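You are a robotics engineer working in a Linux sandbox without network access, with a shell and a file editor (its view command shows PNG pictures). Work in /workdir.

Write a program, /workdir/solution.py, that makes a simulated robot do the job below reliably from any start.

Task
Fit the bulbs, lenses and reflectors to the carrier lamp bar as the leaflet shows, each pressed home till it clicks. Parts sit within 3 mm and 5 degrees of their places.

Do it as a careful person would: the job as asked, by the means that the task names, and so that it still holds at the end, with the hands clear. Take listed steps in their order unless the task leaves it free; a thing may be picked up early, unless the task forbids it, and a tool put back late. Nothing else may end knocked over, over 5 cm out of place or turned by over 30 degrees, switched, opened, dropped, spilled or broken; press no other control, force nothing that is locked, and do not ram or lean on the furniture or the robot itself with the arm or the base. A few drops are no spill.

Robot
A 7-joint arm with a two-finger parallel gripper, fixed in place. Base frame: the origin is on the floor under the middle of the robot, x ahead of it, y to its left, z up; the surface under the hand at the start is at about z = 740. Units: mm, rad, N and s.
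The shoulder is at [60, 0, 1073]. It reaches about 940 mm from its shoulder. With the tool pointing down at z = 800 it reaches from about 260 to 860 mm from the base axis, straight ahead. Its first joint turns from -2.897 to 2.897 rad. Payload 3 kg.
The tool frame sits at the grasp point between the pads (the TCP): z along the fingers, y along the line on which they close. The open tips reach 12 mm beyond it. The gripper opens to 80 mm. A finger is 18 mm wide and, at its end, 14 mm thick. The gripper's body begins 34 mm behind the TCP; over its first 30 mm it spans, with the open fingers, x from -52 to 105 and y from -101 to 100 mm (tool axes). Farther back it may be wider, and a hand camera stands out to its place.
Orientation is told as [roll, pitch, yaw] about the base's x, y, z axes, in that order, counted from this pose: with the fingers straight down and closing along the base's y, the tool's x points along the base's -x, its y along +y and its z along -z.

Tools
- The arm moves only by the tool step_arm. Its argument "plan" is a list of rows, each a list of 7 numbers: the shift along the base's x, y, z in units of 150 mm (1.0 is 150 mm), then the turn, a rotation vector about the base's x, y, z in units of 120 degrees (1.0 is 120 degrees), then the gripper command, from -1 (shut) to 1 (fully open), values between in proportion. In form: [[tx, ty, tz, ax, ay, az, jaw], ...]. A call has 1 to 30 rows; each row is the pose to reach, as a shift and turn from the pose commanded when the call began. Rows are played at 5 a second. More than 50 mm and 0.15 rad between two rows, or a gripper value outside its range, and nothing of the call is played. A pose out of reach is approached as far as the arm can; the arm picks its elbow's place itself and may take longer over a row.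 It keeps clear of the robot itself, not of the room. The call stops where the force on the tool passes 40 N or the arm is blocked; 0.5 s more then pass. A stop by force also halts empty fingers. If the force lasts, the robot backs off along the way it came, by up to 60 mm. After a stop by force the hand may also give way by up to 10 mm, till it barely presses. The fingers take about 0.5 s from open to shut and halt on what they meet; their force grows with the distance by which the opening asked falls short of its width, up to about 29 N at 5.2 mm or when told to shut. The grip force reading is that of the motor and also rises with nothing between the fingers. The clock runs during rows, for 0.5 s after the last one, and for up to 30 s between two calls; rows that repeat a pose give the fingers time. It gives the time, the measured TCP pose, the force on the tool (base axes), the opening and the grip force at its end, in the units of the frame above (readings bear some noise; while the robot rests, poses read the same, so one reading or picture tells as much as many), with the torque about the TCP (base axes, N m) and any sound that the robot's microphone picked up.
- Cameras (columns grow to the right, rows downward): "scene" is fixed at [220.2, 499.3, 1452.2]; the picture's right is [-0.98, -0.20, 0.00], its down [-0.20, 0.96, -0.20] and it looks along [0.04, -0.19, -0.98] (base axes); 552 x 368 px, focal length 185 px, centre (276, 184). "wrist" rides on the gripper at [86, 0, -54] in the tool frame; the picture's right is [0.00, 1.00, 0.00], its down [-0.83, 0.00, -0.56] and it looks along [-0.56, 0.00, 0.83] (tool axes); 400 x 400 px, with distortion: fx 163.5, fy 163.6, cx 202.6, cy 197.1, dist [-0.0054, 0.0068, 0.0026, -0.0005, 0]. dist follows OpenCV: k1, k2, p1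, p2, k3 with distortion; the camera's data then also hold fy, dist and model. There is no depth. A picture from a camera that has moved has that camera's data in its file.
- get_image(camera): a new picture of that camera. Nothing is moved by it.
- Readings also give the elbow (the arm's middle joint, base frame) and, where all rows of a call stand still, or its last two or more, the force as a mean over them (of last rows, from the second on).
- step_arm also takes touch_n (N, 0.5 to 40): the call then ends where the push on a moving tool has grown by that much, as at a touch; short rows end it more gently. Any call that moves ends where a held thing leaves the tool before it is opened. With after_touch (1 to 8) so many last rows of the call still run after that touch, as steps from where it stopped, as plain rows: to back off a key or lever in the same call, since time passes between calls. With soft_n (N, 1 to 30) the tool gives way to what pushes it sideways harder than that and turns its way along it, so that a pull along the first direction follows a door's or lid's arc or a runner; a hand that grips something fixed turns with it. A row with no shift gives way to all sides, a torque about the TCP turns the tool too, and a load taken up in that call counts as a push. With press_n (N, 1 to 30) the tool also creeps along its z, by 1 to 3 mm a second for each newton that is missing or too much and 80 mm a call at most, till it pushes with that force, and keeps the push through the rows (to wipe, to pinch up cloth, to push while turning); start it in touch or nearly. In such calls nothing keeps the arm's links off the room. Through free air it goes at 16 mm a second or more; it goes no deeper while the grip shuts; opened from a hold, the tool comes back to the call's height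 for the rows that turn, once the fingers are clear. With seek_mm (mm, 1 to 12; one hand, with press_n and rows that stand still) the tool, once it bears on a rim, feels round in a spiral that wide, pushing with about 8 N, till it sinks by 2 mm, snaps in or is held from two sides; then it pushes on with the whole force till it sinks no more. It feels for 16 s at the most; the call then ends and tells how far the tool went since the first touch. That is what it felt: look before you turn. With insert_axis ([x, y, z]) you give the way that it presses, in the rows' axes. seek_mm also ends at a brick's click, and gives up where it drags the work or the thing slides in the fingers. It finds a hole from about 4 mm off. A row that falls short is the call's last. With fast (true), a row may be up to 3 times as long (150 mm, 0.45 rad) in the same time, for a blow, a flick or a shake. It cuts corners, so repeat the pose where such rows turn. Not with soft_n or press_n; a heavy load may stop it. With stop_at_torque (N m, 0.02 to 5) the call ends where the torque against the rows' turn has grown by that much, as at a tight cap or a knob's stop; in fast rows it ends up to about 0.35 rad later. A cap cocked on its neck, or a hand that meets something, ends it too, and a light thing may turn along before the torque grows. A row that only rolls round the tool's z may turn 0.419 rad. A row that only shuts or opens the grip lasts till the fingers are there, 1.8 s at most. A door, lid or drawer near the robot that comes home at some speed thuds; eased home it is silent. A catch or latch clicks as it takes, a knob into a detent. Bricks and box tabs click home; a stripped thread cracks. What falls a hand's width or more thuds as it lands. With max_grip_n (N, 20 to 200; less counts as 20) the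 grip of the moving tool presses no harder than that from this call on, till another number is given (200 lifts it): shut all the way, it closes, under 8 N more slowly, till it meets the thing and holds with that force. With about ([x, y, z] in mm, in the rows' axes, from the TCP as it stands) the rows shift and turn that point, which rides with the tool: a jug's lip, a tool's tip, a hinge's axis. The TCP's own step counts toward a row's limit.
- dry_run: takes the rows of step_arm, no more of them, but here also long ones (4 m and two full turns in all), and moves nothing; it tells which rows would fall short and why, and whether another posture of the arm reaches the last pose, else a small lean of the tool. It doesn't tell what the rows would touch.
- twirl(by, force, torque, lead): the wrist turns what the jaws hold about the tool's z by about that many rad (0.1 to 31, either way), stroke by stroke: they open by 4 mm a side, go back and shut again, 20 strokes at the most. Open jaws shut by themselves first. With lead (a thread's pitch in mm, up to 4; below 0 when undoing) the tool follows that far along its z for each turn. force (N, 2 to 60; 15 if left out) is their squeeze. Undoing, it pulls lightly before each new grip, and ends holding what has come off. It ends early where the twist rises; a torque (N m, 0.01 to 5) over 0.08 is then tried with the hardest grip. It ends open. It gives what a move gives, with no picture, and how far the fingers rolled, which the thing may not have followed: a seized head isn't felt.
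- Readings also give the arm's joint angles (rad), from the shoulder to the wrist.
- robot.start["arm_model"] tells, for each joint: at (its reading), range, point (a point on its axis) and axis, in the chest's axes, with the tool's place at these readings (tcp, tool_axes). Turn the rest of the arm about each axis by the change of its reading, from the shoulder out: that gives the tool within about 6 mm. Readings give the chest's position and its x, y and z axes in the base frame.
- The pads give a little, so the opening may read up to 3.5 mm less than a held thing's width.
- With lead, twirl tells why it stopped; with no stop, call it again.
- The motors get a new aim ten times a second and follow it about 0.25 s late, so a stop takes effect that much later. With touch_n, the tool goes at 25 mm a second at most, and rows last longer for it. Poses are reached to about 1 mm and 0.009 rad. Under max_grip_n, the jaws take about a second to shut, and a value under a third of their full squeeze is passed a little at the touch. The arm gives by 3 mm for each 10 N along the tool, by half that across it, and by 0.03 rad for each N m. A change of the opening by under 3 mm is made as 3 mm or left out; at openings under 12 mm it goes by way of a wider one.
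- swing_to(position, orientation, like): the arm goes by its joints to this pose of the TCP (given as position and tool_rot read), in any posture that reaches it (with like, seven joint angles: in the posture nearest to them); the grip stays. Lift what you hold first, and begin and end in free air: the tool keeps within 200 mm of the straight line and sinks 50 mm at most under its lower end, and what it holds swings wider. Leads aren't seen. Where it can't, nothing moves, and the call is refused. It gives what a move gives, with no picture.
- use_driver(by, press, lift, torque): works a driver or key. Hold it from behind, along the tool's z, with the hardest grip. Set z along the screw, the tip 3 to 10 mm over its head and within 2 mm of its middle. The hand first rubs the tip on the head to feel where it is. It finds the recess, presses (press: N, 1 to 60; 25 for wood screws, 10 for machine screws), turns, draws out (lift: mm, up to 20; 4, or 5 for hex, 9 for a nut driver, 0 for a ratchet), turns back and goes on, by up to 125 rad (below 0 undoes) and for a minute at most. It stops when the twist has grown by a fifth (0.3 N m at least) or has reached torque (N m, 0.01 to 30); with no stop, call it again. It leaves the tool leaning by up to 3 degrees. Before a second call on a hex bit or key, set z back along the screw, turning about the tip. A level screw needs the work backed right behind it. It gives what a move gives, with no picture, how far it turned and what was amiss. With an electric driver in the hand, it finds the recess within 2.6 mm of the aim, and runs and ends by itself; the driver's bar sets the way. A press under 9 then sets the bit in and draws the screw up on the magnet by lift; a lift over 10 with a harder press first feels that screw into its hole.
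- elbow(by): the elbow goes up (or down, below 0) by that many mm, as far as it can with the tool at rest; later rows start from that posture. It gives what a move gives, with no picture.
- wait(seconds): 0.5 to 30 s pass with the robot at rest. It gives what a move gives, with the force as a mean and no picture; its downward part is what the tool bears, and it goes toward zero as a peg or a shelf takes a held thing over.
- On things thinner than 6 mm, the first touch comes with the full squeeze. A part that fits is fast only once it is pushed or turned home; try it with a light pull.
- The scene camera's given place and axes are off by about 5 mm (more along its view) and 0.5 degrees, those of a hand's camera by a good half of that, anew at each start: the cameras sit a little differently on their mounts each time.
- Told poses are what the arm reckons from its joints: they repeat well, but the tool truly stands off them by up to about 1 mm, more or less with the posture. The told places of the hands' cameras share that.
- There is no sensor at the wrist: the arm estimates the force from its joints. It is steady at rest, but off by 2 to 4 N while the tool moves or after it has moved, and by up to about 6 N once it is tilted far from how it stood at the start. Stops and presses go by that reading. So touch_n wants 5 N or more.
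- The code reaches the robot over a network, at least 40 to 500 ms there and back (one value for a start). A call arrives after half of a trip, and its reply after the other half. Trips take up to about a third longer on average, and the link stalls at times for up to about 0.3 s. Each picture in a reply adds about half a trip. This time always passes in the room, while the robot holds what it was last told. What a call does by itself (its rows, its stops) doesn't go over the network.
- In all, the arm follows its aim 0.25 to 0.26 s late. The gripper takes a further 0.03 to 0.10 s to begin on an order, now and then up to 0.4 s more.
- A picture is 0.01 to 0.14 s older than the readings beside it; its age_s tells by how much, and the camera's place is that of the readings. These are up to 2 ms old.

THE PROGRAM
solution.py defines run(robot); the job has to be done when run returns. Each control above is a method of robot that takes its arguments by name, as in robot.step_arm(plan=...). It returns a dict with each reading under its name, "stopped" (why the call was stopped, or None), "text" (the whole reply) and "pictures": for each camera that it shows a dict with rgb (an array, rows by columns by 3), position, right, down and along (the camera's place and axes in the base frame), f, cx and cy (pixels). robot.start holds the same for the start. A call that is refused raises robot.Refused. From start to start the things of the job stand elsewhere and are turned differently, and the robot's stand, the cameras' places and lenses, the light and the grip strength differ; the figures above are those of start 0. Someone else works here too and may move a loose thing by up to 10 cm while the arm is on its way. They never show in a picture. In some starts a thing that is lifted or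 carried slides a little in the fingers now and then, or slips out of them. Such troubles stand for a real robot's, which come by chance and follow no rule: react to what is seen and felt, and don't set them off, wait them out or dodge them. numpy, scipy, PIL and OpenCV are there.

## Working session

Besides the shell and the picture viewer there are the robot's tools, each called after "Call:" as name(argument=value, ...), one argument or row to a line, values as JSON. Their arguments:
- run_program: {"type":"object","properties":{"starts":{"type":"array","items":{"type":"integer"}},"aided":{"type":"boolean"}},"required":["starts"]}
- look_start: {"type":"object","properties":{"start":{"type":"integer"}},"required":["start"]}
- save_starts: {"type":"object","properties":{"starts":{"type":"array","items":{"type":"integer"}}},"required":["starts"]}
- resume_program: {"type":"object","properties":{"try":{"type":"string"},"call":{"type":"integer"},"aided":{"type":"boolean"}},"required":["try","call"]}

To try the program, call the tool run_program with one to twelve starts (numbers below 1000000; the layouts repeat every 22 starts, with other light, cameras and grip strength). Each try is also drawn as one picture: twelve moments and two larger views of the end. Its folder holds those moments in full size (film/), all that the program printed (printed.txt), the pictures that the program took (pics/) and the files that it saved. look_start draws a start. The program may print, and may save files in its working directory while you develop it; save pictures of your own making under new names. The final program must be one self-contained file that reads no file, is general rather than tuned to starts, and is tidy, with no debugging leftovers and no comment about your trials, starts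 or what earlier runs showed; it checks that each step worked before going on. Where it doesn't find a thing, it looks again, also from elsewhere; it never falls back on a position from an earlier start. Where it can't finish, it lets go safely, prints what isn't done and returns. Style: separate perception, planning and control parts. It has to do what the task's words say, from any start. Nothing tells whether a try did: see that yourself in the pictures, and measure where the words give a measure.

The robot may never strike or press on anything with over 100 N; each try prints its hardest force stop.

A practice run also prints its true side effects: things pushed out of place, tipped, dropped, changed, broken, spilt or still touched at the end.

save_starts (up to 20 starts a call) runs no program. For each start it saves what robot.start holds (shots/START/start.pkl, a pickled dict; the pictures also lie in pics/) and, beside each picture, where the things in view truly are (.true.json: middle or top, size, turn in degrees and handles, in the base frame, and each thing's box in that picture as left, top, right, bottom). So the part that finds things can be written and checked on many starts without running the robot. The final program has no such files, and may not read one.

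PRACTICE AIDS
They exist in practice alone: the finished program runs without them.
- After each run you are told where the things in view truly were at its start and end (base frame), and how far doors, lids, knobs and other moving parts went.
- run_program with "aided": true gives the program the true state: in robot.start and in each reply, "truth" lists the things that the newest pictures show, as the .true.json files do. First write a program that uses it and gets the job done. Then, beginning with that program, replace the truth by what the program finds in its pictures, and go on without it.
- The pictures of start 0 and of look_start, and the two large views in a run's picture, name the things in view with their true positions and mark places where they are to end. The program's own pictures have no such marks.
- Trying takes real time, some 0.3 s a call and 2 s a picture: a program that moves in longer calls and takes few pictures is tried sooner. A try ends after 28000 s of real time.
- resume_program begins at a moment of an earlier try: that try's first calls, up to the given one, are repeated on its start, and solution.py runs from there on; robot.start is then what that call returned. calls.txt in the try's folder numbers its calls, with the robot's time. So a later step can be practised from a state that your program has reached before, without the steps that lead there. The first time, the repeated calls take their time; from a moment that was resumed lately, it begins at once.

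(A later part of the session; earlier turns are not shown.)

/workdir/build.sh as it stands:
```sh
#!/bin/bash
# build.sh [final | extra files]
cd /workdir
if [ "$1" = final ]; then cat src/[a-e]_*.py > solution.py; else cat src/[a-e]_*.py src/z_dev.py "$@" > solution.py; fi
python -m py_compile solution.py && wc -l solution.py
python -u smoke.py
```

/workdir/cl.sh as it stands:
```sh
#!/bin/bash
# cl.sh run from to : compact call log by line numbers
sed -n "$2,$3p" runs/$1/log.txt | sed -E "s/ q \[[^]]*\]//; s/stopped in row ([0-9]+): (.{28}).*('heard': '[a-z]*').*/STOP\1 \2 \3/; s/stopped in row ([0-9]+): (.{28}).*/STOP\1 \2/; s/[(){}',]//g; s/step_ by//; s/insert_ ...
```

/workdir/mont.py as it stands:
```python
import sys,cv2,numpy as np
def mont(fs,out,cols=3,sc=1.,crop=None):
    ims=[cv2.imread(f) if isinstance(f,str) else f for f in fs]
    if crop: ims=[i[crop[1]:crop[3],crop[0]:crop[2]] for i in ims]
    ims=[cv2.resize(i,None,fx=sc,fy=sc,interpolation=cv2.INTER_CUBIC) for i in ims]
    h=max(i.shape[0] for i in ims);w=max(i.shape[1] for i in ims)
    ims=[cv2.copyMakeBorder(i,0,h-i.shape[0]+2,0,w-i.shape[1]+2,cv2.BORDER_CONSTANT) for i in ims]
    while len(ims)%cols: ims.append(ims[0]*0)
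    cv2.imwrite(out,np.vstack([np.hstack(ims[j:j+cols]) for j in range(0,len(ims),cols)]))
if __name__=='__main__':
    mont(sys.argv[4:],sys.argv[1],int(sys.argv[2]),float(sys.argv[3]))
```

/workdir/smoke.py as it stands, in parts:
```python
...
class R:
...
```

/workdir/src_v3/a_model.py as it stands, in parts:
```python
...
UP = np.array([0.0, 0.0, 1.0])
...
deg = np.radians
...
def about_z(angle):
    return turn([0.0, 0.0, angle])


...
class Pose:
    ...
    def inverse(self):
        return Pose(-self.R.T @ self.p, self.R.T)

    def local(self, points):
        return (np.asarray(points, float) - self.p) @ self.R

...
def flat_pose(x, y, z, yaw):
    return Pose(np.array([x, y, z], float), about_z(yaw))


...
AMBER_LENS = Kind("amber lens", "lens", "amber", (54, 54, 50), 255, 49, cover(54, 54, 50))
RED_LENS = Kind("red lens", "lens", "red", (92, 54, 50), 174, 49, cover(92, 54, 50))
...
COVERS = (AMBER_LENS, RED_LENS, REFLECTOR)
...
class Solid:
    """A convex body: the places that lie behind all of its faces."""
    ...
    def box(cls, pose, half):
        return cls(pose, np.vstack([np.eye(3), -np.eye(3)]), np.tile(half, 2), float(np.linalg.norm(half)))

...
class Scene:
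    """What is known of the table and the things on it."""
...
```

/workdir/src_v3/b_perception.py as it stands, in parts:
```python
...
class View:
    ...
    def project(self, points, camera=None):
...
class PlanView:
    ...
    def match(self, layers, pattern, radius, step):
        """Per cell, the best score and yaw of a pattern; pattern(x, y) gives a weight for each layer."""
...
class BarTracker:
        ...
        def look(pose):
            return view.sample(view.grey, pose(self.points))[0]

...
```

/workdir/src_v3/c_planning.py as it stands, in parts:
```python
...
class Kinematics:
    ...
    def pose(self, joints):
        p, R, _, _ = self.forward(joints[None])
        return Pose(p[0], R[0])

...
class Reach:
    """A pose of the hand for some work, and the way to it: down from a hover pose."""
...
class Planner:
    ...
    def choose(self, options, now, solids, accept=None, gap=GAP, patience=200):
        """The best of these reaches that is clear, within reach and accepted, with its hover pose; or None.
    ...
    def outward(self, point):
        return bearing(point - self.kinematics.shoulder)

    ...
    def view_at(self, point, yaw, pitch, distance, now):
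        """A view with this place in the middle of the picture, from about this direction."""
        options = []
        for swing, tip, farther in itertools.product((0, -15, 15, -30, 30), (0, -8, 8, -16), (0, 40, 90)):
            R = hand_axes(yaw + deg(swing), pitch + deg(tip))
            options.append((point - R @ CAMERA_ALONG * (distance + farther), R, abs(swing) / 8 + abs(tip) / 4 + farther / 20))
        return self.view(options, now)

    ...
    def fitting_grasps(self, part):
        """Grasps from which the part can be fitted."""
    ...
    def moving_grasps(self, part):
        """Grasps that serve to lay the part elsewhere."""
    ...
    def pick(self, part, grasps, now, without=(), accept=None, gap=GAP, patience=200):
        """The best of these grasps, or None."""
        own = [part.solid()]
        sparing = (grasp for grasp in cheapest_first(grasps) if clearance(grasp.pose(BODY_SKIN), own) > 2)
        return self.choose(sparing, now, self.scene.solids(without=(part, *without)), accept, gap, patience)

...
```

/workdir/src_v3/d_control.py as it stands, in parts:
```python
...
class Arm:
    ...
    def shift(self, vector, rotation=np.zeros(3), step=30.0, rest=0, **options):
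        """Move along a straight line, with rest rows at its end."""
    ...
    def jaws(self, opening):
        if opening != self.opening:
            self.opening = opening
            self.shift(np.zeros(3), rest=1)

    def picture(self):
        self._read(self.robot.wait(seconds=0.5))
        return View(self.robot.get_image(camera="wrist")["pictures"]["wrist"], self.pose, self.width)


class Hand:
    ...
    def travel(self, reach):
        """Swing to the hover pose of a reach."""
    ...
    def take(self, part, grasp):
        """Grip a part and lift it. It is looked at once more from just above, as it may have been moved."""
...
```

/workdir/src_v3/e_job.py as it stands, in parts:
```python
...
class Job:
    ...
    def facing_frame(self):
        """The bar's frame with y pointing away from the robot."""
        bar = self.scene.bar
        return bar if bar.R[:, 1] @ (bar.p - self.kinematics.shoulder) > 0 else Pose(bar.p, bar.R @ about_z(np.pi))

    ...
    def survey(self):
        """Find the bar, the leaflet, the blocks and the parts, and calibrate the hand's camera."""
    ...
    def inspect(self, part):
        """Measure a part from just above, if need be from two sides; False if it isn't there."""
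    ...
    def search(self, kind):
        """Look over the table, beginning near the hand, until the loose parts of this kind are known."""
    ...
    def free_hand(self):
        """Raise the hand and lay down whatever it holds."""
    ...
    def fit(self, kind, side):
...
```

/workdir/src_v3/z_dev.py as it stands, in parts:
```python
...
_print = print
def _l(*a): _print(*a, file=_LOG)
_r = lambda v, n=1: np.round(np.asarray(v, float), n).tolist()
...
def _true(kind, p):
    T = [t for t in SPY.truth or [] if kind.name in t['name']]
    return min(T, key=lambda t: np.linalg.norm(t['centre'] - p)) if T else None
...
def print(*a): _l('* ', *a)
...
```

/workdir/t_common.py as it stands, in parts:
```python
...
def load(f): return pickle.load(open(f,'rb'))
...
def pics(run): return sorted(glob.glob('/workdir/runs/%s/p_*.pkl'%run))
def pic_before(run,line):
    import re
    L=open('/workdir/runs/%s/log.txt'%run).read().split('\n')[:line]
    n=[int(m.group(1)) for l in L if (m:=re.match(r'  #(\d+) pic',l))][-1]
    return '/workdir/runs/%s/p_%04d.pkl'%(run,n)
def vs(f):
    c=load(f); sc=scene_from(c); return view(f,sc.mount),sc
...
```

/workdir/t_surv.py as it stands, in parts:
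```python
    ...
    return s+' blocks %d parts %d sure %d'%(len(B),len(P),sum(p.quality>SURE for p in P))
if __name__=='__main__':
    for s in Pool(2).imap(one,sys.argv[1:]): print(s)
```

```bash
cd /workdir && for a in "66 526 566" "67 622 650" "71 592 622" "72 562 590"; do set -- $a; echo "== $1"; ./cl.sh 018_start$1 $2 $3 | grep -v "pic$" | cut -c1-160; done
```

```text
== 66
> move_part small bulb [381.6 553.6 746.8] -169 q0.84
> take small bulb [381.6 553.6 746.8] -169 q0.84 cost 1.1 [375.7 552.4 752.8] z [0.0 0.0 -1.0] 22.0
> travel cost 1.1 [375.7 552.4 752.8] z [0.0 0.0 -1.0] 22.0
  #367 590s swing dq 0.01  p [375.7 552.3 820.7] F [0.2 0.9 0.2] w 80.0  
  #368 591s  [0.0 0.0 0.0]  p [375.7 552.4 820.8] F [0.1 1.0 0.3] w 22.5  
  #371 596s  [0.0 -0.0 -64.0] touch_n: 7.0 p [375.5 552.8 756.7] F [0.4 1.2 1.8] w 22.5  
> feel_down [375.7 552.4 751.3] 4.0
  #372 598s  [0.2 -0.4 -9.4] touch_n: 5.0 p [375.6 552.4 752.8] F [0.0 0.5 0.9] w 22.5 STOP5 the force on the tool change
  #373 599s  [0.1 -0.0 -5.5] touch_n: 5.0 p [375.6 552.5 752.8] F [-0.4 0.6 1.4] w 22.5 STOP3 the force on the tool change
= felt 1.5
  #374 600s  [0.1 -0.1 1.5]  p [375.7 552.5 754.3] F [-1.3 1.3 0.0] w 22.5  
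  #375 602s  [0.0 0.0 0.0]  p [375.7 552.5 754.3] F [-1.4 1.2 0.0] w 0.0  
! TROUBLE in take the small bulb is not between the fingers call 375
! TROUBLE in move_part the small bulb is not between the fingers call 375
! TROUBLE in make_ready the small bulb is not between the fingers call 375
*  right small bulb: the small bulb is not between the fingers
> free_hand
  #376 603s  [0.0 0.0 0.0]  p [375.7 552.5 754.3] F [-1.3 1.3 0.1] w 10.1  
  #377 605s  [0.0 0.0 67.1]  p [375.7 551.5 820.8] F [-0.5 1.8 -0.3] w 10.1  
> check_bar
> travel cost 0.0 [334.8 546.1 990.1] z [-0.31 -0.31 -0.9] 80.0
  #378 607s swing dq 0.04  p [335.2 546.5 990.3] F [0.2 2.2 0.7] w 10.1  
  #379 608s  [0.0 0.0 0.0]  p [335.2 546.4 990.1] F [0.2 2.1 0.6] w 79.8  
= bar [306.6 517.8] -45.14 err [0.5 0.3] -0.14 7
> search small bulb
> inspect small bulb [419.6 515.0 746.8] -130 q0.80
> travel cost 0.2 [364.0 553.8 829.2] z [0.23 -0.16 -0.96] 80.0
  #382 613s swing dq 0.02  p [364.1 553.9 829.3] F [-0.8 1.3 1.2] w 79.8  
= inspect True small bulb [419.2 516.1 746.8] q0.85 err [-0.8 0.1 -0.2] -84 89
> make_ready small bulb [419.2 516.1 746.8] -127 q0.85 1
> move_part small bulb [419.2 516.1 746.8] -127 q0.85
> take small bulb [419.2 516.1 746.8] -127 q0.85 cost -0.5 [415.6 511.4 752.8] z [0.0 0.0 -1.0] 28.0
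> travel cost -0.5 [415.6 511.4 752.8] z [0.0 0.0 -1.0] 28.0
  #385 618s swing dq 0.01  p [415.7 511.2 820.4] F [0.6 0.6 0.2] w 79.8  
  #386 620s  [0.0 0.0 0.0]  p [415.8 511.1 820.4] F [0.4 0.6 0.4] w 27.7  
  #389 624s  [-0.2 0.3 -63.6] touch_n: 7.0 p [415.7 511.5 757.0] F [-0.9 0.3 1.0] w 27.7  
> feel_down [415.6 511.4 751.3] 4.0
== 67
  #432 812s swing dq 0.01  p [773.4 197.5 843.5] F [1.9 0.2 0.2] w 80.0  
  #433 814s  [0.0 0.0 0.0]  p [772.4 198.8 843.3] F [1.9 -0.8 0.1] w 80.0  
  #436 820s  [0.3 0.2 -63.6] touch_n: 7.0 p [772.9 199.2 780.2] F [1.0 -1.2 0.8] w 80.0  
  #437 821s  [-0.1 -0.4 -0.4]  p [773.2 198.5 779.7] F [0.8 0.2 0.3] w 80.0  
  #438 822s  [-0.4 0.3 -3.9]  p [772.2 199.4 775.4] F [0.4 -1.2 1.0] w 80.0  
  #439 824s  [0.6 -0.6 0.4]  p [773.3 198.0 776.1] F [0.9 -1.3 0.4] w 80.0  
  #440 826s  [0.0 0.0 0.0]  p [773.3 198.1 776.1] F [0.8 -1.3 0.6] w 53.9  
  #441 828s  [0.0 0.0 70.1]  p [772.8 198.2 846.5] F [1.1 -0.6 0.1] w 53.9  
= held lifted amber lens [1.5 -0.1 -0.9] world [-0.7 1.3 0.9] tilt 0
> travel cost 0.0 [584.0 319.2 800.1] z [0.0 0.0 -1.0] 62
  #444 832s swing dq 0.15  p [637.2 299.3 866.5] F [-0.4 1.2 3.8] w 0.0 the held thing left the tool; the commanded pose is now the measured o 
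! TROUBLE in travel the amber lens is not between the fingers call 444
*  left amber lens: the amber lens is not between the fingers
> free_hand
  #445 833s  [0.0 0.0 0.0]  p [639.8 296.5 865.0] F [-0.6 -0.7 0.5] w 9.9  
> check_bar
> travel cost 0.0 [425.2 524.9 990.1] z [-0.3 -0.32 -0.9] 80.0
  #446 835s swing dq 0.01  p [546.2 424.7 1005.3] F [1.1 0.7 -0.6] w 9.9  
  #447 837s swing dq 0.05  p [425.3 525.0 989.7] F [0.6 -1.0 -0.1] w 9.9  
  #448 838s  [0.0 0.0 0.0]  p [425.6 525.0 990.0] F [1.1 -0.8 0.5] w 80.0  
= bar [398.8 495.4] 136.46 err [-0.3 -0.9] 0.46 5
> search amber lens
> travel cost 0.2 [377.9 699.6 904.2] z [0.24 -0.14 -0.96] 80.0
  #451 844s swing dq 0.04  p [377.6 699.6 904.2] F [0.5 -0.9 0.9] w 80.0  
> travel cost 0.3 [501.4 557.6 904.2] z [0.27 -0.06 -0.96] 80.0
== 71
= inspect True red lens [162.8 575.9 764.4] q0.97 err [-0.2 -0.1 -0.6] 0 0
> take red lens [162.8 575.9 764.4] -4 q0.97 cost 0.0 [162.8 575.9 775.4] z [0.0 0.0 -1.0] 78
> travel cost 0.0 [162.8 575.9 775.4] z [0.0 0.0 -1.0] 78
  #415 629s swing dq 0.05  p [162.4 576.0 843.7] F [-0.2 1.7 -0.9] w 80.1  
  #416 630s  [0.0 0.0 0.0]  p [162.5 576.0 843.7] F [-0.2 1.7 -0.9] w 80.1  
  #419 635s  [0.3 0.0 -64.3] touch_n: 7.0 p [162.5 576.0 779.2] F [0.8 1.3 0.4] w 80.1  
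  #420 636s  [0.3 -0.1 -3.8]  p [163.2 576.2 775.0] F [0.1 0.4 -0.8] w 80.1  
  #421 637s  [-0.4 -0.3 0.4]  p [163.1 576.2 775.0] F [0.0 0.5 -0.8] w 80.1  
  #422 639s  [0.0 0.0 0.0]  p [163.1 576.0 775.1] F [-0.3 1.2 -0.7] w 54.0  
  #423 640s  [0.0 0.0 70.0]  p [162.9 575.6 845.1] F [-0.1 1.4 -0.8] w 0.0 STOP5 the held thing left the tool
! TROUBLE in take the red lens is not between the fingers call 423
*  left red lens: the red lens is not between the fingers
> free_hand
  #424 642s  [0.0 0.0 0.0]  p [162.8 575.6 845.2] F [-0.1 1.3 -0.8] w 9.9  
> check_bar
> travel cost 0.0 [561.9 360.3 989.6] z [-0.31 -0.31 -0.9] 80.0
  #425 644s swing dq 0.00  p [562.2 360.1 989.3] F [-2.4 2.2 -1.4] w 9.9  
  #426 646s  [0.0 0.0 0.0]  p [562.1 360.4 989.1] F [-2.4 2.3 -1.4] w 79.8  
= bar [533.7 332.6] -45.85 err [0.1 -0.5] 0.15 4
> search red lens
> travel cost 0.2 [543.4 538.0 891.3] z [0.33 -0.34 -0.88] 80.0
  #429 650s swing dq 0.04  p [543.1 538.4 891.2] F [-0.8 0.6 -0.8] w 79.8  
> travel cost 0.3 [660.2 397.8 891.3] z [0.41 -0.23 -0.88] 80.0
  #432 653s swing dq 0.02  p [660.0 398.0 891.2] F [-0.6 2.6 -1.1] w 79.8  
> travel cost 0.0 [399.8 327.8 891.3] z [-0.34 -0.33 -0.88] 80.0
  #435 658s swing dq 0.00  p [399.6 327.8 891.6] F [-1.3 3.3 -1.2] w 79.8  
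== 72
  #389 588s  [0.0 0.0 0.0]  p [165.7 797.9 821.8] F [-0.6 1.1 1.1] w 66.1  
  #392 592s  [0.5 0.0 -64.0] touch_n: 7.0 p [166.4 798.4 757.4] F [0.7 -1.6 0.4] w 66.1  
  #393 593s  [-0.2 -0.5 0.4]  p [166.5 797.6 758.4] F [0.5 -1.1 -2.5] w 66.1  
  #394 594s  [-0.3 0.3 -0.6]  p [166.6 797.5 757.2] F [-1.1 -0.9 -2.0] w 66.1  
> feel_down [166.2 797.9 752.3] 4.0
  #395 596s  [-0.4 0.4 -8.9] touch_n: 5.0 p [166.3 797.8 752.3] F [-0.1 -0.1 -0.3] w 66.1 STOP6 the force on the tool change
  #396 597s  [-0.1 0.1 -4.0] touch_n: 5.0 p [166.6 798.0 752.3] F [-0.5 -0.5 0.5] w 66.1 STOP3 the force on the tool change
= felt 0.0
  #397 598s  [-0.4 -0.1 1.5]  p [165.5 798.2 753.5] F [0.1 -0.6 1.1] w 66.1  
  #398 599s  [0.7 -0.3 0.3]  p [166.4 798.0 754.7] F [-2.9 0.7 1.5] w 66.1  
  #399 600s  [0.0 0.0 0.0]  p [166.3 798.0 754.6] F [-3.0 0.7 1.3] w 50.9  
  #400 602s  [0.0 0.0 70.1]  p [166.3 797.9 813.3] F [-0.5 0.7 -1.9] w 0.0 STOP6 the held thing left the tool
! TROUBLE in take the reflector is not between the fingers call 400
! TROUBLE in move_part the reflector is not between the fingers call 400
! TROUBLE in make_ready the reflector is not between the fingers call 400
*  left reflector: the reflector is not between the fingers
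> free_hand
  #401 603s  [0.0 0.0 0.0]  p [166.3 797.8 813.8] F [-0.7 0.4 -1.3] w 9.9  
  #402 604s  [0.0 0.0 8.5]  p [166.5 797.4 822.1] F [0.0 0.5 -2.2] w 9.9  
> check_bar
> travel cost 2.0 [484.1 544.9 987.9] z [-0.21 -0.23 -0.95] 80.0
  #403 606s swing dq 0.01  p [485.0 544.4 987.9] F [-1.1 1.6 0.0] w 9.9  
  #404 607s  [0.0 0.0 0.0]  p [484.0 545.1 988.4] F [0.3 0.9 -0.8] w 80.2  
= bar [480.9 541.3] -42.96 err [0.4 -0.6] 0.04 3
> search reflector
> travel cost 0.3 [466.7 714.8 891.4] z [0.47 -0.02 -0.88] 80.0
  #407 612s swing dq 0.03  p [467.0 714.7 891.4] F [-2.1 -1.6 -0.4] w 80.2  
```

```bash
cd /workdir && for a in "74 596 622" "75 44 74" "75 668 700" "67 278 330"; do set -- $a; echo "== $1"; ./cl.sh 018_start$1 $2 $3 | grep -v "pic$" | cut -c1-160; done
```

```text
== 74
= inspect True red lens [137.8 465.3 765.6] q0.97 err [-0.2 0.3 0.6] 0 0
> take red lens [137.8 465.3 765.6] 49 q0.97 cost 0.0 [137.8 465.3 776.6] z [0.0 0.0 -1.0] 78
> travel cost 0.0 [137.8 465.3 776.6] z [0.0 0.0 -1.0] 78
  #419 634s swing dq 0.06  p [137.9 465.4 844.8] F [0.9 0.9 0.5] w 80.0  
  #420 636s  [0.0 0.0 0.0]  p [137.8 465.4 844.8] F [1.1 0.9 0.5] w 80.0  
  #423 640s  [0.0 -0.1 -64.2] touch_n: 7.0 p [138.3 465.3 780.8] F [1.4 1.4 1.0] w 80.0  
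  #424 641s  [-0.5 -0.0 -4.2]  p [136.7 464.9 776.2] F [1.3 1.4 0.8] w 80.0  
  #425 642s  [1.1 0.4 0.4]  p [138.3 465.4 776.6] F [0.3 1.0 1.3] w 80.0  
  #426 644s  [0.0 0.0 0.0]  p [138.3 465.4 776.5] F [0.2 0.8 1.4] w 54.1  
  #427 646s  [0.0 0.0 70.1]  p [138.5 465.5 847.5] F [2.2 0.2 1.1] w 0.0 STOP6 the held thing left the tool
! TROUBLE in take the red lens is not between the fingers call 427
*  left red lens: the red lens is not between the fingers
> free_hand
  #428 647s  [0.0 0.0 0.0]  p [138.4 465.2 847.3] F [2.3 0.1 1.0] w 9.9  
> check_bar
> travel cost 0.0 [500.2 363.1 990.9] z [-0.3 -0.32 -0.9] 80.0
  #429 650s swing dq 0.01  p [500.1 363.2 991.2] F [2.7 1.3 0.4] w 9.9  
  #430 651s  [0.0 0.0 0.0]  p [499.9 363.7 991.3] F [2.5 0.8 0.3] w 80.0  
= bar [472.7 334.6] -43.89 err [0.1 -0.5] 0.11 4
> search red lens
> travel cost 0.2 [474.1 538.8 892.6] z [0.35 -0.31 -0.88] 80.0
  #433 655s swing dq 0.02  p [473.5 539.3 892.7] F [3.3 -0.2 0.1] w 80.0  
> travel cost 0.3 [596.4 403.1 892.6] z [0.42 -0.21 -0.88] 80.0
  #436 658s swing dq 0.02  p [596.8 402.7 893.1] F [1.8 0.4 -0.5] w 80.0  
== 75
> take amber bulb [500.1 540.9 749.8] 117 q0.88 cost 3.3 [497.4 546.3 754.6] z [0.04 0.17 -0.98] 47.0
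> travel cost 3.3 [497.4 546.3 754.6] z [0.04 0.17 -0.98] 47.0
  #34 64s swing dq 0.03  p [497.7 546.1 822.7] F [0.7 0.3 -1.3] w 79.9  
  #35 65s  [0.0 0.0 0.0]  p [497.6 546.2 822.7] F [0.7 0.4 -1.3] w 47.0  
  #38 70s  [-0.2 0.1 -64.1] touch_n: 7.0 p [497.5 546.6 758.8] F [0.4 0.7 -0.2] w 47.0  
> feel_down [497.4 546.3 753.1] 4.0
  #39 72s  [-0.1 -0.3 -9.7] touch_n: 5.0 p [497.5 546.2 753.8] F [-0.2 0.8 1.4] w 47.0 STOP6 the force on the tool change
  #40 74s  [-0.1 0.1 -4.7] touch_n: 5.0 p [497.6 546.3 753.8] F [1.1 1.4 0.8] w 47.0 STOP4 the force on the tool change
= felt 0.7
  #41 75s  [-0.2 -0.0 1.5]  p [496.5 546.2 755.6] F [0.6 0.5 -0.8] w 47.0  
  #42 76s  [0.9 0.1 -0.3]  p [497.8 546.5 755.2] F [0.3 0.5 -0.6] w 47.0  
  #43 77s  [0.0 0.0 0.0]  p [497.9 546.5 755.2] F [0.4 0.4 -0.6] w 21.6  
! TROUBLE in take the amber bulb is not between the fingers call 43
! TROUBLE in move_part the amber bulb is not between the fingers call 43
! TROUBLE in make_ready the amber bulb is not between the fingers call 43
*  left amber bulb: the amber bulb is not between the fingers
> free_hand
  #44 79s  [0.0 0.0 0.0]  p [497.9 546.5 755.3] F [0.4 0.4 -0.5] w 31.7  
  #45 80s  [0.0 0.0 67.9]  p [497.2 545.7 822.6] F [0.6 0.3 -0.6] w 31.7  
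> check_bar
> travel cost 0.0 [547.2 404.7 990.5] z [-0.31 -0.31 -0.9] 80.0
  #46 83s swing dq 0.02  p [546.9 404.3 990.5] F [-1.3 0.9 -0.1] w 31.7  
  #47 84s  [0.0 0.0 0.0]  p [547.3 404.5 990.5] F [-1.7 1.5 -1.1] w 79.7  
= bar [518.9 376.4] -45.06 err [1.1 0.2] -0.06 12
> search amber bulb
> inspect amber bulb [500.1 540.9 749.8] 117 q0.88
> travel cost 0.3 [433.1 551.7 829.6] z [0.27 -0.04 -0.96] 80.0
  #50 90s swing dq 0.03  p [433.1 551.9 829.4] F [-0.7 0.6 -0.3] w 79.7  
== 75
  #461 744s  [0.0 0.0 0.0]  p [155.2 648.1 823.1] F [1.0 0.5 -0.2] w 72.0  
  #464 748s  [-0.2 -0.3 -64.3] touch_n: 7.0 p [155.0 647.7 758.6] F [-0.7 -0.1 -0.6] w 72.0  
> feel_down [155.0 647.8 751.8] 4.0
  #465 751s  [-0.0 0.1 -10.8] touch_n: 5.0 p [155.1 648.2 752.7] F [0.6 -0.6 0.2] w 72.0 STOP8 the force on the tool change
  #466 752s  [-0.1 -0.4 -4.9] touch_n: 5.0 p [154.4 647.7 752.6] F [0.1 0.1 -0.2] w 72.0 STOP4 the force on the tool change
= felt 0.8
  #467 753s  [0.6 0.1 3.0]  p [155.5 647.4 755.5] F [0.2 0.2 0.0] w 72.0  
  #468 754s  [-0.5 0.4 0.1]  p [154.7 647.9 755.5] F [0.9 0.1 0.3] w 72.0  
  #469 756s  [0.0 0.0 0.0]  p [154.7 647.9 755.4] F [0.8 0.1 0.3] w 49.7  
  #470 758s  [0.0 0.0 69.4]  p [154.9 647.8 825.2] F [0.2 -0.4 -0.3] w 49.7  
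= held lifted reflector [1.1 0.5 0.8] world [-0.8 -0.9 -0.8] tilt 0
> travel cost 1.3 [451.1 444.6 778.6] z [0.0 0.0 -1.0] 60
  #473 761s swing dq 0.24  p [280.4 593.4 852.5] F [4.9 -1.8 0.3] w 0.0 the held thing left the tool; the commanded pose is now the measured o heard: thud
! TROUBLE in travel the reflector is not between the fingers call 473
*  left reflector: the reflector is not between the fingers
> free_hand
  #474 762s  [0.0 0.0 0.0]  p [275.7 595.6 851.1] F [0.2 0.6 0.6] w 10.1  
> check_bar
> travel cost 0.0 [547.2 404.7 990.5] z [-0.31 -0.31 -0.9] 80.0
  #475 765s swing dq 0.02  p [546.6 405.2 990.8] F [-0.4 -0.3 -0.6] w 10.1  
  #476 768s  [0.0 0.0 0.0]  p [547.5 404.5 990.6] F [-0.7 -0.5 -0.6] w 79.9  
= bar [518.9 376.4] -45.13 err [1.1 0.2] -0.13 3
> search reflector
> travel cost 0.2 [726.3 362.0 904.6] z [-0.15 0.23 -0.96] 80.0
  #479 773s swing dq 0.01  p [726.4 362.2 904.7] F [0.4 1.1 -0.7] w 79.9  
> travel cost 0.3 [576.9 497.8 892.2] z [-0.14 0.45 -0.88] 80.0
  #482 776s swing dq 0.01  p [576.7 497.5 892.3] F [0.6 1.7 0.5] w 79.9  
> travel cost 0.0 [536.8 237.0 904.6] z [-0.25 -0.12 -0.96] 80.0
== 67
= felt 0.8
  #199 352s  [0.3 -0.2 1.5]  p [509.1 222.9 756.0] F [1.6 -0.1 -0.7] w 32.2  
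  #200 354s  [0.1 -0.2 0.6]  p [509.7 222.5 757.0] F [0.7 0.2 -1.1] w 32.2  
  #201 355s  [0.0 0.0 0.0]  p [509.7 222.5 757.0] F [0.6 0.3 -1.0] w 11.6  
  #202 357s  [0.0 0.0 69.2]  p [508.8 222.1 825.8] F [0.4 1.0 -1.0] w 11.6  
= held lifted small bulb [-0.7 0.2 0.6] world [0.3 0.0 -0.9] tilt 90
> travel cost 1.2 [499.3 393.2 796.0] z [0.71 -0.04 -0.71] 22
  #205 362s swing dq 0.10  p [453.0 266.8 941.9] F [0.9 -0.7 0.1] w 11.9  
  #206 365s swing dq 0.01  p [498.6 393.2 842.2] F [1.9 -0.4 3.1] w 12.2  
= held moved small bulb [0.1 0.5 1.3] world [0.8 0.5 -1.0] tilt 1
> insert [499.3 393.2 796.0]
  #209 369s  [0.5 0.2 -28.2] touch_n: 7.0 p [499.6 393.3 814.0] F [2.3 -0.8 2.2] w 12.2  
> feel_down [499.3 393.2 796.0] 4.0
  #210 372s  [-0.3 -0.1 -22.0] touch_n: 9.0 p [499.1 393.4 804.5] F [2.1 0.5 2.3] w 12.2 STOP9 the force on the tool change
  #211 373s  [0.2 -0.2 -12.5] touch_n: 9.0 p [499.3 393.1 804.2] F [0.8 0.1 1.1] w 12.2 STOP4 the force on the tool change
= felt 8.2
> seek 4.0
  #212 391s  [0.0 0.0 0.0] press_n: 14.0 seek_mm: 4.0 p [496.1 391.6 798.1] F [4.6 3.0 9.0] w 12.2  the tool went since the first touch: [-3.2 -1.5 -0.7]
> seek 7.0
  #213 408s  [0.0 0.0 0.0] press_n: 14.0 seek_mm: 7.0 p [499.0 393.1 797.7] F [-3.2 5.6 8.1] w 12.2  the tool went since the first touch: [3.0 1.6 -0.3]
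! TROUBLE in insert the small bulb did not click 1.7 mm over its seat call 213
*  left small bulb: the small bulb did not click 1.7 mm over its seat
> free_hand
  #214 410s  [0.0 0.0 49.5]  p [501.8 389.2 844.3] F [0.7 -0.3 1.4] w 12.2  
> lay cost 0.0 [505.4 219.7 756.2] z [-0.33 0.63 -0.71] 26
> travel cost 0.0 [505.4 219.7 756.2] z [-0.33 0.63 -0.71] 26
  #215 413s swing dq 0.00  p [452.8 262.7 944.1] F [1.0 1.1 -0.4] w 12.2  
  #216 416s swing dq 0.00  p [505.1 219.8 824.0] F [1.4 -0.5 0.5] w 12.2  
= held moved small bulb [1.2 -0.2 1.0] world [-0.9 1.3 0.1] tilt 97
  #219 422s  [0.3 -0.1 -60.1] touch_n: 7.0 p [505.4 219.3 763.8] F [1.2 -0.8 -0.9] w 12.2  
> feel_down [505.4 219.7 756.2] 5.0
  #220 424s  [0.0 0.4 -12.6] touch_n: 5.0 p [506.2 219.6 756.9] F [0.5 -0.8 0.3] w 12.2 STOP7 the force on the tool change
  #221 425s  [-0.8 0.1 -5.7] touch_n: 5.0 p [506.1 219.6 756.9] F [0.5 -1.3 0.1] w 12.2 STOP3 the force on the tool change
= felt 0.7
  #222 427s  [0.0 0.0 0.0]  p [506.1 219.7 756.9] F [0.7 -1.2 0.0] w 26.1  
  #223 429s  [0.0 0.0 67.5]  p [505.6 219.9 824.0] F [0.9 -0.6 0.8] w 26.1  
> check_bar
> travel cost 0.0 [425.2 524.9 990.1] z [-0.3 -0.32 -0.9] 80.0
  #224 431s swing dq 0.04  p [425.1 524.7 990.0] F [0.3 0.0 0.2] w 26.1  
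  #225 433s  [0.0 0.0 0.0]  p [425.3 524.5 990.0] F [0.5 -0.1 0.2] w 80.0  
= bar [398.3 496.3] 136.49 err [-0.0 -0.4] -0.51 10
> search small bulb
> inspect small bulb [500.2 229.7 746.8] -62 q0.00
> travel cost 0.0 [560.3 261.0 829.2] z [-0.24 -0.13 -0.96] 80.0
  #228 438s swing dq 0.01  p [560.5 260.7 829.0] F [1.3 0.5 -0.6] w 80.0  
= inspect True small bulb [499.2 232.7 746.8] q0.92 err [-0.8 0.7 -0.2] 89 89
> take small bulb [499.2 232.7 746.8] -62 q0.92 cost 0.0 [504.4 223.2 755.8] z [-0.34 0.62 -0.71] 32
> travel cost 0.0 [504.4 223.2 755.8] z [-0.34 0.62 -0.71] 32
```

```bash
cd /workdir && export OMP_NUM_THREADS=1 OPENBLAS_NUM_THREADS=1 && cat > t_drop.py <<'EOF'
# where did slipped parts land: t_drop.py runs
from t_common import *
import re
for run in sys.argv[1:]:
    run=run.rstrip('/').split('/')[-1]
    L=open('runs/%s/log.txt'%run).read().split('\n')
    for i,l in enumerate(L):
        if 'left the tool' in l:
            n=int(re.match(r'  #(\d+)',l).group(1)); p=eval(re.search(r' p (\[.*?\])',l).group(1))
            name=re.search(r'the (.*?) is not',L[i+1]).group(1)
            tk=[x for x in L[:i] if x.startswith('> take')][-1]; p0=eval(re.search(r'(\[.*?\])',tk).group(1))
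            seen={}
            for f in pics(run):
                k=int(f[-8:-4])
                if n<k<n+50:
                    c=load(f)
                    if c.get('scene') and c['scene']['load']: break
                    for t in c['truth'] or []:
                        if name in t['name']: seen[tuple(np.round(np.array(t['centre'])/8))]=(k,t['centre'],t['yaw'],t['tilt'],np.round(Pose(*c['scene']['bar']).local(t['centre'])[:2]).tolist())
            print(run[4:],n,name,'from',p0,'lost at',p,l.split()[2])
            for s in seen.values(): print('     ',s)
EOF
python t_drop.py runs/018* runs/017* runs/016* runs/014* runs/013*
```

```text
start67 444 amber lens from [772.8, 198.8, 764.8] lost at [637.2, 299.3, 866.5] swing
      (476, [88.0, 673.0, 765.0], -121.0, 0, [348.0, 85.0])
      (476, [673.0, 276.0, 765.0], -12.0, 0, [-350.0, -30.0])
start71 423 red lens from [162.8, 575.9, 764.4] lost at [162.9, 575.6, 845.1] step_
      (472, [166.0, 576.0, 765.0], -14.0, 0, [-431.0, -94.0])
      (472, [678.0, -5.0, 765.0], -146.0, 0, [343.0, -132.0])
start72 400 reflector from [166.2, 797.9, 745.4] lost at [166.3, 797.9, 813.3] step_
      (434, [166.0, 798.0, 746.0], 32.0, 0, [-405.0, -27.0])
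      (434, [789.0, 387.0, 746.0], 55.0, 0, [331.0, 97.0])
start74 427 red lens from [137.8, 465.3, 765.6] lost at [138.5, 465.5, 847.5] step_
      (463, [131.0, 479.0, 765.0], 36.0, 0, [-346.0, -133.0])
      (463, [491.0, 84.0, 765.0], -22.0, 0, [187.0, -168.0])
start75 473 reflector from [155.0, 647.8, 746.3] lost at [280.4, 593.4, 852.5] swing
      (497, [279.0, 593.0, 746.0], 88.0, 0, [-323.0, -17.0])
      (497, [670.0, 364.0, 746.0], 60.0, 0, [115.0, 98.0])
```

```bash
cd /workdir && export OMP_NUM_THREADS=1 OPENBLAS_NUM_THREADS=1
cat > exp_drop.py <<'EOF'

def experiment(robot):
    """forced drops: left covers are fitted first in half of the starts"""
    job = Job(robot); job.survey(); sc, pl, hand, arm = job.scene, job.planner, job.hand, job.arm
    rng = np.random.default_rng(int(robot.start['pictures']['wrist']['rgb'].sum()) % 100000)
    xs = list(rng.permutation([-250, -150, -50, 50, 150, 250]))
    todo = [(k, s) for s in (-1, 1) for k in COVERS]
    if rng.random() < 0.5:
        job.fit(AMBER_LENS, -1); job.fit(RED_LENS, -1); todo = todo[2:]; xs = [-260, 200, 60, -150]
    extra = []
    base = Scene.solids
    Scene.solids = lambda self, without=(): base(self, without) + extra
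    for (kind, side), x in zip(todo, xs):
        try:
            parts = [p for p in sc.loose if p.kind is kind]
            part = min(parts, key=lambda p: np.linalg.norm(p.pose.p[:2]))
            if not job.inspect(part): continue
            grasp = pl.pick(part, pl.fitting_grasps(part), arm.joints) or pl.pick(part, pl.moving_grasps(part), arm.joints)
            if not grasp: continue
            hand.take(part, grasp)
            fr = job.facing_frame(); y = -rng.uniform(10, 65)
            spot = sc.bar([x, 0, 0]) + fr.R[:, 1] * y
            opts = [Reach(Pose(spot + (kind.size[2] / 2 + 40) * UP, about_z(rng.uniform(0, 6.3))) @ hand.load.pose.inverse(), 80.0, 0.0, hand.load) for _ in range(12)]
            reach = pl.choose(opts, arm.joints, [])
            hand.travel(reach); arm.shift(rng.uniform(0, 25) * UP)
            h = (arm.pose @ hand.load.pose).p[2] - kind.size[2] / 2 - sc.table
            arm.jaws(80.0); hand.load = None; arm.shift(60 * UP)
            arm.picture(); t = _true(kind, spot)
            if t:
                c = np.array(t['centre']); extra.append(Solid.box(flat_pose(*c[:2], t['foot_top_z'][1] - 40, 0), (45, 45, 40)))
                _print('D', kind.name[:7], x, round(y), 'h%.0f' % h, '->', _r(fr.local(c), 0), 'tilt', t['tilt'])
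                _l('= drop', kind.name, t)
                for yaw, pitch in ((0, 25), (110, -5), (-110, -5)):
                    r = pl.view_at(c, pl.outward(c) + deg(yaw), deg(pitch), 170, arm.joints)
                    if r: hand.look(r)
                _l('= dropend')
        except Trouble as e:
            _print('trouble', e); job.free_hand()
EOF
./build.sh exp_drop.py
```

```text
1879 solution.py
smoke ok: swing_to
```

Call:
run_program(
  starts=[66,68,70,72,74,75],
  aided=true,
)

```text
start 66: the program ran to its end; ended at 214 s after 153 calls; force stops 1, the hardest at 40 N; side effects: none; picture: runs/019_start66/film.png
truly, at the start (base frame, mm): carrier lamp bar middle [306.0, 518.0, 759.0], turned -45.0 degrees; small bulb middle [248.0, 470.0, 747.0], turned 145.0 degrees; large bulb middle [489.0, 460.0, 749.0], turned 68.0 degrees; amber bulb middle [255.0, 696.0, 750.0], turned -8.0 degrees; small bulb middle [381.0, 555.0, 747.0], turned 21.0 degrees; large bulb middle [74.0, 454.0, 749.0], turned 174.0 degrees; amber bulb middle [553.0, 427.0, 749.0], turned 74.0 degrees; round reflector middle [3.0, 791.0, 746.0], turned -26.0 degrees; red lens middle [-68.0, 696.0, 765.0], turned 37.0 degrees; amber lens middle [181.0, 847.0, 765.0], turned -119.0 degrees; round reflector middle [429.0, 196.0, 746.0], turned -117.0 degrees; red lens middle [692.0, 252.0, 765.0], turned 73.0 degrees; amber lens middle [685.0, 490.0, 765.0], turned -8.0 degrees; bulb block middle [285.0, 356.0, 747.0], turned -45.0 degrees
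truly, at the end (base frame, mm): 
0 fitted; calls 153 sim 214 cpu 17

start 68: the program ran to its end; ended at 256 s after 170 calls; force stops 0; side effects: none; picture: runs/019_start68/film.png
truly, at the start (base frame, mm): carrier lamp bar middle [382.0, 533.0, 759.0], turned -48.0 degrees; large bulb middle [161.0, 561.0, 749.0], turned 150.0 degrees; amber bulb middle [350.0, 374.0, 749.0], turned -125.0 degrees; large bulb middle [575.0, 144.0, 749.0], turned -8.0 degrees; amber bulb middle [323.0, 449.0, 749.0], turned 45.0 degrees; round reflector middle [76.0, 433.0, 746.0], turned 4.0 degrees; red lens middle [-22.0, 614.0, 765.0], turned 56.0 degrees; amber lens middle [29.0, 713.0, 765.0], turned 69.0 degrees; round reflector middle [551.0, -1.0, 746.0], turned -24.0 degrees; red lens middle [529.0, 227.0, 765.0], turned 128.0 degrees; amber lens middle [657.0, 218.0, 765.0], turned -132.0 degrees; bulb block middle [356.0, 285.0, 747.0], turned -45.0 degrees; bulb block middle [214.0, 426.0, 747.0], turned -45.0 degrees
truly, at the end (base frame, mm): carrier lamp bar middle [382.0, 533.0, 759.0], turned -48.0 degrees; large bulb middle [161.0, 561.0, 749.0], turned 150.0 degrees; amber bulb middle [350.0, 374.0, 749.0], turned -125.0 degrees; small bulb middle [197.0, 334.0, 747.0], turned -31.0 degrees; amber bulb middle [232.0, 555.0, 750.0], turned 119.0 degrees; round reflector middle [76.0, 433.0, 746.0], turned 4.0 degrees; red lens middle [267.0, 662.0, 789.0], turned 132.0 degrees; amber lens middle [213.0, 723.0, 789.0], turned 132.0 degrees; round reflector middle [551.0, -1.0, 746.0], turned -24.0 degrees; red lens middle [367.0, 456.0, 783.0], turned 174.0 degrees; amber lens middle [470.0, 268.0, 767.0], turned 50.0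 degrees; bulb block middle [214.0, 426.0, 747.0], turned -45.0 degrees; bulb block middle [356.0, 285.0, 747.0], turned -45.0 degrees
D amber l 200 -36 h81 -> [256.0, -110.0, 28.0] tilt 90
D red len 60 -27 h73 -> [47.0, -62.0, 44.0] tilt 22
2 fitted; calls 170 sim 256 cpu 25

start 70: the program ran to its end; ended at 391 s after 222 calls; force stops 0; side effects: none; picture: runs/019_start70/film.png
truly, at the start (base frame, mm): carrier lamp bar middle [561.0, 336.0, 759.0], turned -45.0 degrees; small bulb middle [157.0, 591.0, 747.0], turned -47.0 degrees; large bulb middle [377.0, 415.0, 749.0], turned -77.0 degrees; amber bulb middle [661.0, 111.0, 749.0], turned -109.0 degrees; small bulb middle [815.0, 94.0, 747.0], turned 14.0 degrees; large bulb middle [384.0, 217.0, 749.0], turned -138.0 degrees; amber bulb middle [617.0, 392.0, 749.0], turned -72.0 degrees; round reflector middle [470.0, 612.0, 746.0], turned 93.0 degrees; red lens middle [254.0, 416.0, 765.0], turned 20.0 degrees; amber lens middle [182.0, 485.0, 765.0], turned 142.0 degrees; round reflector middle [854.0, 35.0, 746.0], turned 79.0 degrees; red lens middle [736.0, -22.0, 765.0], turned -127.0 degrees; amber lens middle [649.0, 17.0, 765.0], turned -6.0 degrees; bulb block middle [532.0, 179.0, 747.0], turned -45.0 degrees; bulb block middle [391.0, 320.0, 747.0], turned -45.0 degrees
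truly, at the end (base frame, mm): carrier lamp bar middle [561.0, 336.0, 759.0], turned -45.0 degrees; small bulb middle [157.0, 591.0, 747.0], turned -47.0 degrees; large bulb middle [377.0, 415.0, 749.0], turned -77.0 degrees; amber bulb middle [604.0, 92.0, 750.0], turned 39.0 degrees; small bulb middle [815.0, 94.0, 747.0], turned 14.0 degrees; amber bulb middle [617.0, 392.0, 749.0], turned -72.0 degrees; round reflector middle [583.0, 286.0, 770.0], turned 66.0 degrees; red lens middle [508.0, 356.0, 789.0], turned 4.0 degrees; amber lens middle [263.0, 308.0, 765.0], turned 110.0 degrees; round reflector middle [611.0, 174.0, 746.0], turned 101.0 degrees; red lens middle [210.0, 410.0, 765.0], turned -110.0 degrees; amber lens middle [663.0, 30.0, 765.0], turned -44.0 degrees; bulb block middle [532.0, 179.0, 747.0], turned -45.0 degrees; bulb block middle [391.0, 320.0, 747.0], turned -45.0 degrees; leaflet middle [754.0, 471.0, 873.0], turned -40.0 degrees
D amber l -150 -31 h76 -> [-191.0, -231.0, 24.0] tilt 180
D red len -50 -24 h70 -> [-52.0, -23.0, 48.0] tilt 0
D reflect 50 -20 h104 -> [51.0, -20.0, 29.0] tilt 0
D red len -250 -58 h79 -> [-301.0, -196.0, 24.0] tilt 180
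D reflect 150 -17 h84 -> [150.0, -79.0, 5.0] tilt 0
0 fitted; calls 222 sim 390 cpu 25

start 72: the program ran to its end; ended at 292 s after 207 calls; force stops 0; side effects: none; picture: runs/019_start72/film.png
truly, at the start (base frame, mm): carrier lamp bar middle [481.0, 542.0, 759.0], turned -43.0 degrees; small bulb middle [325.0, 436.0, 747.0], turned 84.0 degrees; large bulb middle [637.0, 545.0, 749.0], turned -20.0 degrees; amber bulb middle [439.0, 313.0, 749.0], turned -132.0 degrees; small bulb middle [502.0, 641.0, 747.0], turned -85.0 degrees; large bulb middle [729.0, 284.0, 749.0], turned -117.0 degrees; amber bulb middle [413.0, 369.0, 749.0], turned -109.0 degrees; round reflector middle [166.0, 798.0, 746.0], turned 44.0 degrees; red lens middle [251.0, 601.0, 765.0], turned 68.0 degrees; amber lens middle [121.0, 667.0, 765.0], turned 44.0 degrees; round reflector middle [789.0, 387.0, 746.0], turned 55.0 degrees; red lens middle [594.0, 194.0, 765.0], turned 37.0 degrees; amber lens middle [764.0, 146.0, 765.0], turned 84.0 degrees; bulb block middle [497.0, 356.0, 747.0], turned -45.0 degrees; bulb block middle [355.0, 497.0, 747.0], turned -45.0 degrees
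truly, at the end (base frame, mm): carrier lamp bar middle [481.0, 542.0, 759.0], turned -43.0 degrees; small bulb middle [325.0, 436.0, 747.0], turned 84.0 degrees; large bulb middle [637.0, 545.0, 749.0], turned -20.0 degrees; amber bulb middle [439.0, 313.0, 749.0], turned -132.0 degrees; small bulb middle [502.0, 641.0, 747.0], turned -85.0 degrees; large bulb middle [729.0, 284.0, 749.0], turned -117.0 degrees; amber bulb middle [413.0, 369.0, 749.0], turned -109.0 degrees; round reflector middle [524.0, 371.0, 756.0], turned -50.0 degrees; red lens middle [240.0, 601.0, 765.0], turned 69.0 degrees; amber lens middle [489.0, 499.0, 789.0], turned -8.0 degrees; round reflector middle [259.0, 671.0, 760.0], turned 90.0 degrees; red lens middle [407.0, 521.0, 792.0], turned 30.0 degrees; amber lens middle [323.0, 589.0, 775.0], turned -51.0 degrees; bulb block middle [354.0, 496.0, 747.0], turned -45.0 degrees; bulb block middle [497.0, 356.0, 747.0], turned -45.0 degrees
D amber l 50 -26 h73 -> [33.0, -27.0, 50.0] tilt 0
D red len -50 -31 h109 -> [-41.0, -64.0, 54.0] tilt 40
D reflect 150 -43 h93 -> [148.0, -95.0, 17.0] tilt 156
D amber l -150 -49 h129 -> [-148.0, -72.0, 36.0] tilt 90
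D reflect -250 -21 h85 -> [-251.0, -56.0, 21.0] tilt 37
0 fitted; calls 207 sim 292 cpu 24

start 74: the program ran to its end; ended at 311 s after 213 calls; force stops 0; side effects: none; picture: runs/019_start74/film.png
truly, at the start (base frame, mm): carrier lamp bar middle [473.0, 335.0, 759.0], turned -44.0 degrees; small bulb middle [490.0, 429.0, 747.0], turned -126.0 degrees; large bulb middle [568.0, 363.0, 749.0], turned -106.0 degrees; amber bulb middle [436.0, 489.0, 749.0], turned -64.0 degrees; small bulb middle [339.0, 205.0, 747.0], turned 150.0 degrees; large bulb middle [679.0, 313.0, 749.0], turned -33.0 degrees; amber bulb middle [750.0, 293.0, 749.0], turned -99.0 degrees; round reflector middle [303.0, 670.0, 746.0], turned 12.0 degrees; red lens middle [138.0, 465.0, 765.0], turned 49.0 degrees; amber lens middle [166.0, 789.0, 765.0], turned 175.0 degrees; round reflector middle [594.0, 30.0, 746.0], turned 121.0 degrees; red lens middle [491.0, 84.0, 765.0], turned -22.0 degrees; amber lens middle [783.0, 104.0, 765.0], turned -111.0 degrees; bulb block middle [285.0, 356.0, 747.0], turned -45.0 degrees; bulb block middle [426.0, 214.0, 747.0], turned -45.0 degrees; leaflet middle [604.0, 584.0, 873.0], turned -50.0 degrees
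truly, at the end (base frame, mm): carrier lamp bar middle [473.0, 335.0, 759.0], turned -44.0 degrees; large bulb middle [568.0, 363.0, 749.0], turned -106.0 degrees; large bulb middle [679.0, 313.0, 749.0], turned -33.0 degrees; amber bulb middle [750.0, 293.0, 749.0], turned -99.0 degrees; round reflector middle [607.0, 118.0, 758.0], turned -94.0 degrees; red lens middle [520.0, 136.0, 765.0], turned -8.0 degrees; amber lens middle [213.0, 439.0, 767.0], turned 163.0 degrees; round reflector middle [470.0, 260.0, 761.0], turned 160.0 degrees; red lens middle [495.0, 74.0, 765.0], turned -9.0 degrees; amber lens middle [321.0, 267.0, 774.0], turned -10.0 degrees; bulb block middle [424.0, 216.0, 747.0], turned -46.0 degrees; bulb block middle [285.0, 356.0, 747.0], turned -45.0 degrees; leaflet middle [604.0, 584.0, 873.0], turned -50.0 degrees
D amber l -50 -58 h85 -> [-63.0, -153.0, 33.0] tilt 109
D red len 150 -59 h90 -> [172.0, -110.0, 24.0] tilt 180
D reflect 50 -64 h87 -> [49.0, -54.0, 20.0] tilt 38
D amber l -250 -58 h77 -> [-260.0, -104.0, 26.0] tilt 90
trouble the red lens is not between the fingers
D reflect 250 -16 h83 -> [247.0, -63.0, 17.0] tilt 31
0 fitted; calls 213 sim 311 cpu 21

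start 75: the program ran to its end; ended at 322 s after 208 calls; force stops 0; side effects: none; picture: runs/019_start75/film.png
truly, at the start (base frame, mm): carrier lamp bar middle [518.0, 377.0, 759.0], turned -45.0 degrees; large bulb middle [575.0, 459.0, 749.0], turned 157.0 degrees; amber bulb middle [499.0, 541.0, 749.0], turned -159.0 degrees; small bulb middle [794.0, 197.0, 747.0], turned -17.0 degrees; large bulb middle [438.0, 179.0, 749.0], turned -153.0 degrees; amber bulb middle [757.0, 256.0, 749.0], turned -68.0 degrees; round reflector middle [154.0, 647.0, 746.0], turned 59.0 degrees; red lens middle [258.0, 456.0, 765.0], turned -97.0 degrees; amber lens middle [353.0, 739.0, 765.0], turned -139.0 degrees; round reflector middle [670.0, 364.0, 746.0], turned 60.0 degrees; red lens middle [608.0, 108.0, 765.0], turned -64.0 degrees; amber lens middle [853.0, 72.0, 765.0], turned 168.0 degrees; bulb block middle [497.0, 214.0, 747.0], turned -45.0 degrees
truly, at the end (base frame, mm): carrier lamp bar middle [518.0, 377.0, 759.0], turned -45.0 degrees; small bulb middle [466.0, 326.0, 747.0], turned 95.0 degrees; large bulb middle [575.0, 459.0, 749.0], turned 157.0 degrees; amber bulb middle [499.0, 541.0, 749.0], turned -159.0 degrees; small bulb middle [794.0, 197.0, 747.0], turned -17.0 degrees; large bulb middle [438.0, 179.0, 749.0], turned -153.0 degrees; amber bulb middle [757.0, 256.0, 749.0], turned -68.0 degrees; round reflector middle [264.0, 490.0, 746.0], turned 168.0 degrees; red lens middle [395.0, 500.0, 789.0], turned -45.0 degrees; amber lens middle [338.0, 557.0, 789.0], turned 135.0 degrees; round reflector middle [404.0, 474.0, 820.0], turned 79.0 degrees; red lens middle [553.0, 209.0, 776.0], turned 34.0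 degrees; amber lens middle [799.0, 108.0, 765.0], turned 167.0 degrees; bulb block middle [356.0, 356.0, 747.0], turned -45.0 degrees; leaflet middle [632.0, 618.0, 873.0], turned -44.0 degrees; bulb block middle [497.0, 214.0, 747.0], turned -45.0 degrees
D reflect -260 -35 h99 -> [-260.0, -100.0, 6.0] tilt 180
D red len 60 -34 h86 -> [143.0, -94.0, 36.0] tilt 167
D reflect -150 -12 h116 -> [-150.0, -12.0, 80.0] tilt 0
2 fitted; calls 208 sim 322 cpu 26
```

```bash
cd /workdir && export OMP_NUM_THREADS=1 OPENBLAS_NUM_THREADS=1 && cat > t_dv.py <<'EOF'
from t_common import *
import re
def drops(run):
    L=open('runs/%s/log.txt'%run).read().split('\n'); out=[]; cur=None
    for l in L:
        if l.startswith('= drop '): cur=[eval(l[l.index('{'):]),[]]
        elif l.startswith('= dropend'): out.append(cur); cur=None
        elif cur and (m:=re.match(r'  #(\d+) pic',l)): cur[1].append('runs/%s/p_%04d.pkl'%(run,int(m.group(1))))
    return out
def crop(v,c,half=62,size=200):
    x,y=v.project(np.array(c,float)); im=np.clip(v.rgb[...,::-1],0,255).astype(np.uint8)
    s=size/2/half; M=np.array([[s,0,size/2-s*x],[0,s,size/2-s*y]]); return cv2.warpAffine(im,M,(size,size),flags=cv2.INTER_CUBIC)
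if __name__=='__main__':
    rows=[]
    for run in sorted(glob.glob('runs/019*')):
        for t,fs in drops(run[5:]):
            if sys.argv[1] in t['name']:
                ims=[crop(vs(f)[0],t['centre'],62 if 'lens' in t['name'] else 45) for f in fs[:3]]; ims+=[ims[0]*0]*(3-len(ims)) if ims else [np.zeros((200,200,3),np.uint8)]*3
                r=np.hstack(ims); cv2.putText(r,'%s tilt %d'%(run[-2:],t['tilt']),(2,12),0,.5,(255,255,0)); rows.append(r)
    if len(rows)%2: rows.append(rows[0]*0)
    cv2.imwrite('v/a.png',np.vstack([np.hstack(rows[i:i+2]) for i in range(0,len(rows),2)]))
EOF
python t_dv.py lens; cp v/a.png v/b.png; python t_dv.py refl
```

```text
(no output)
```

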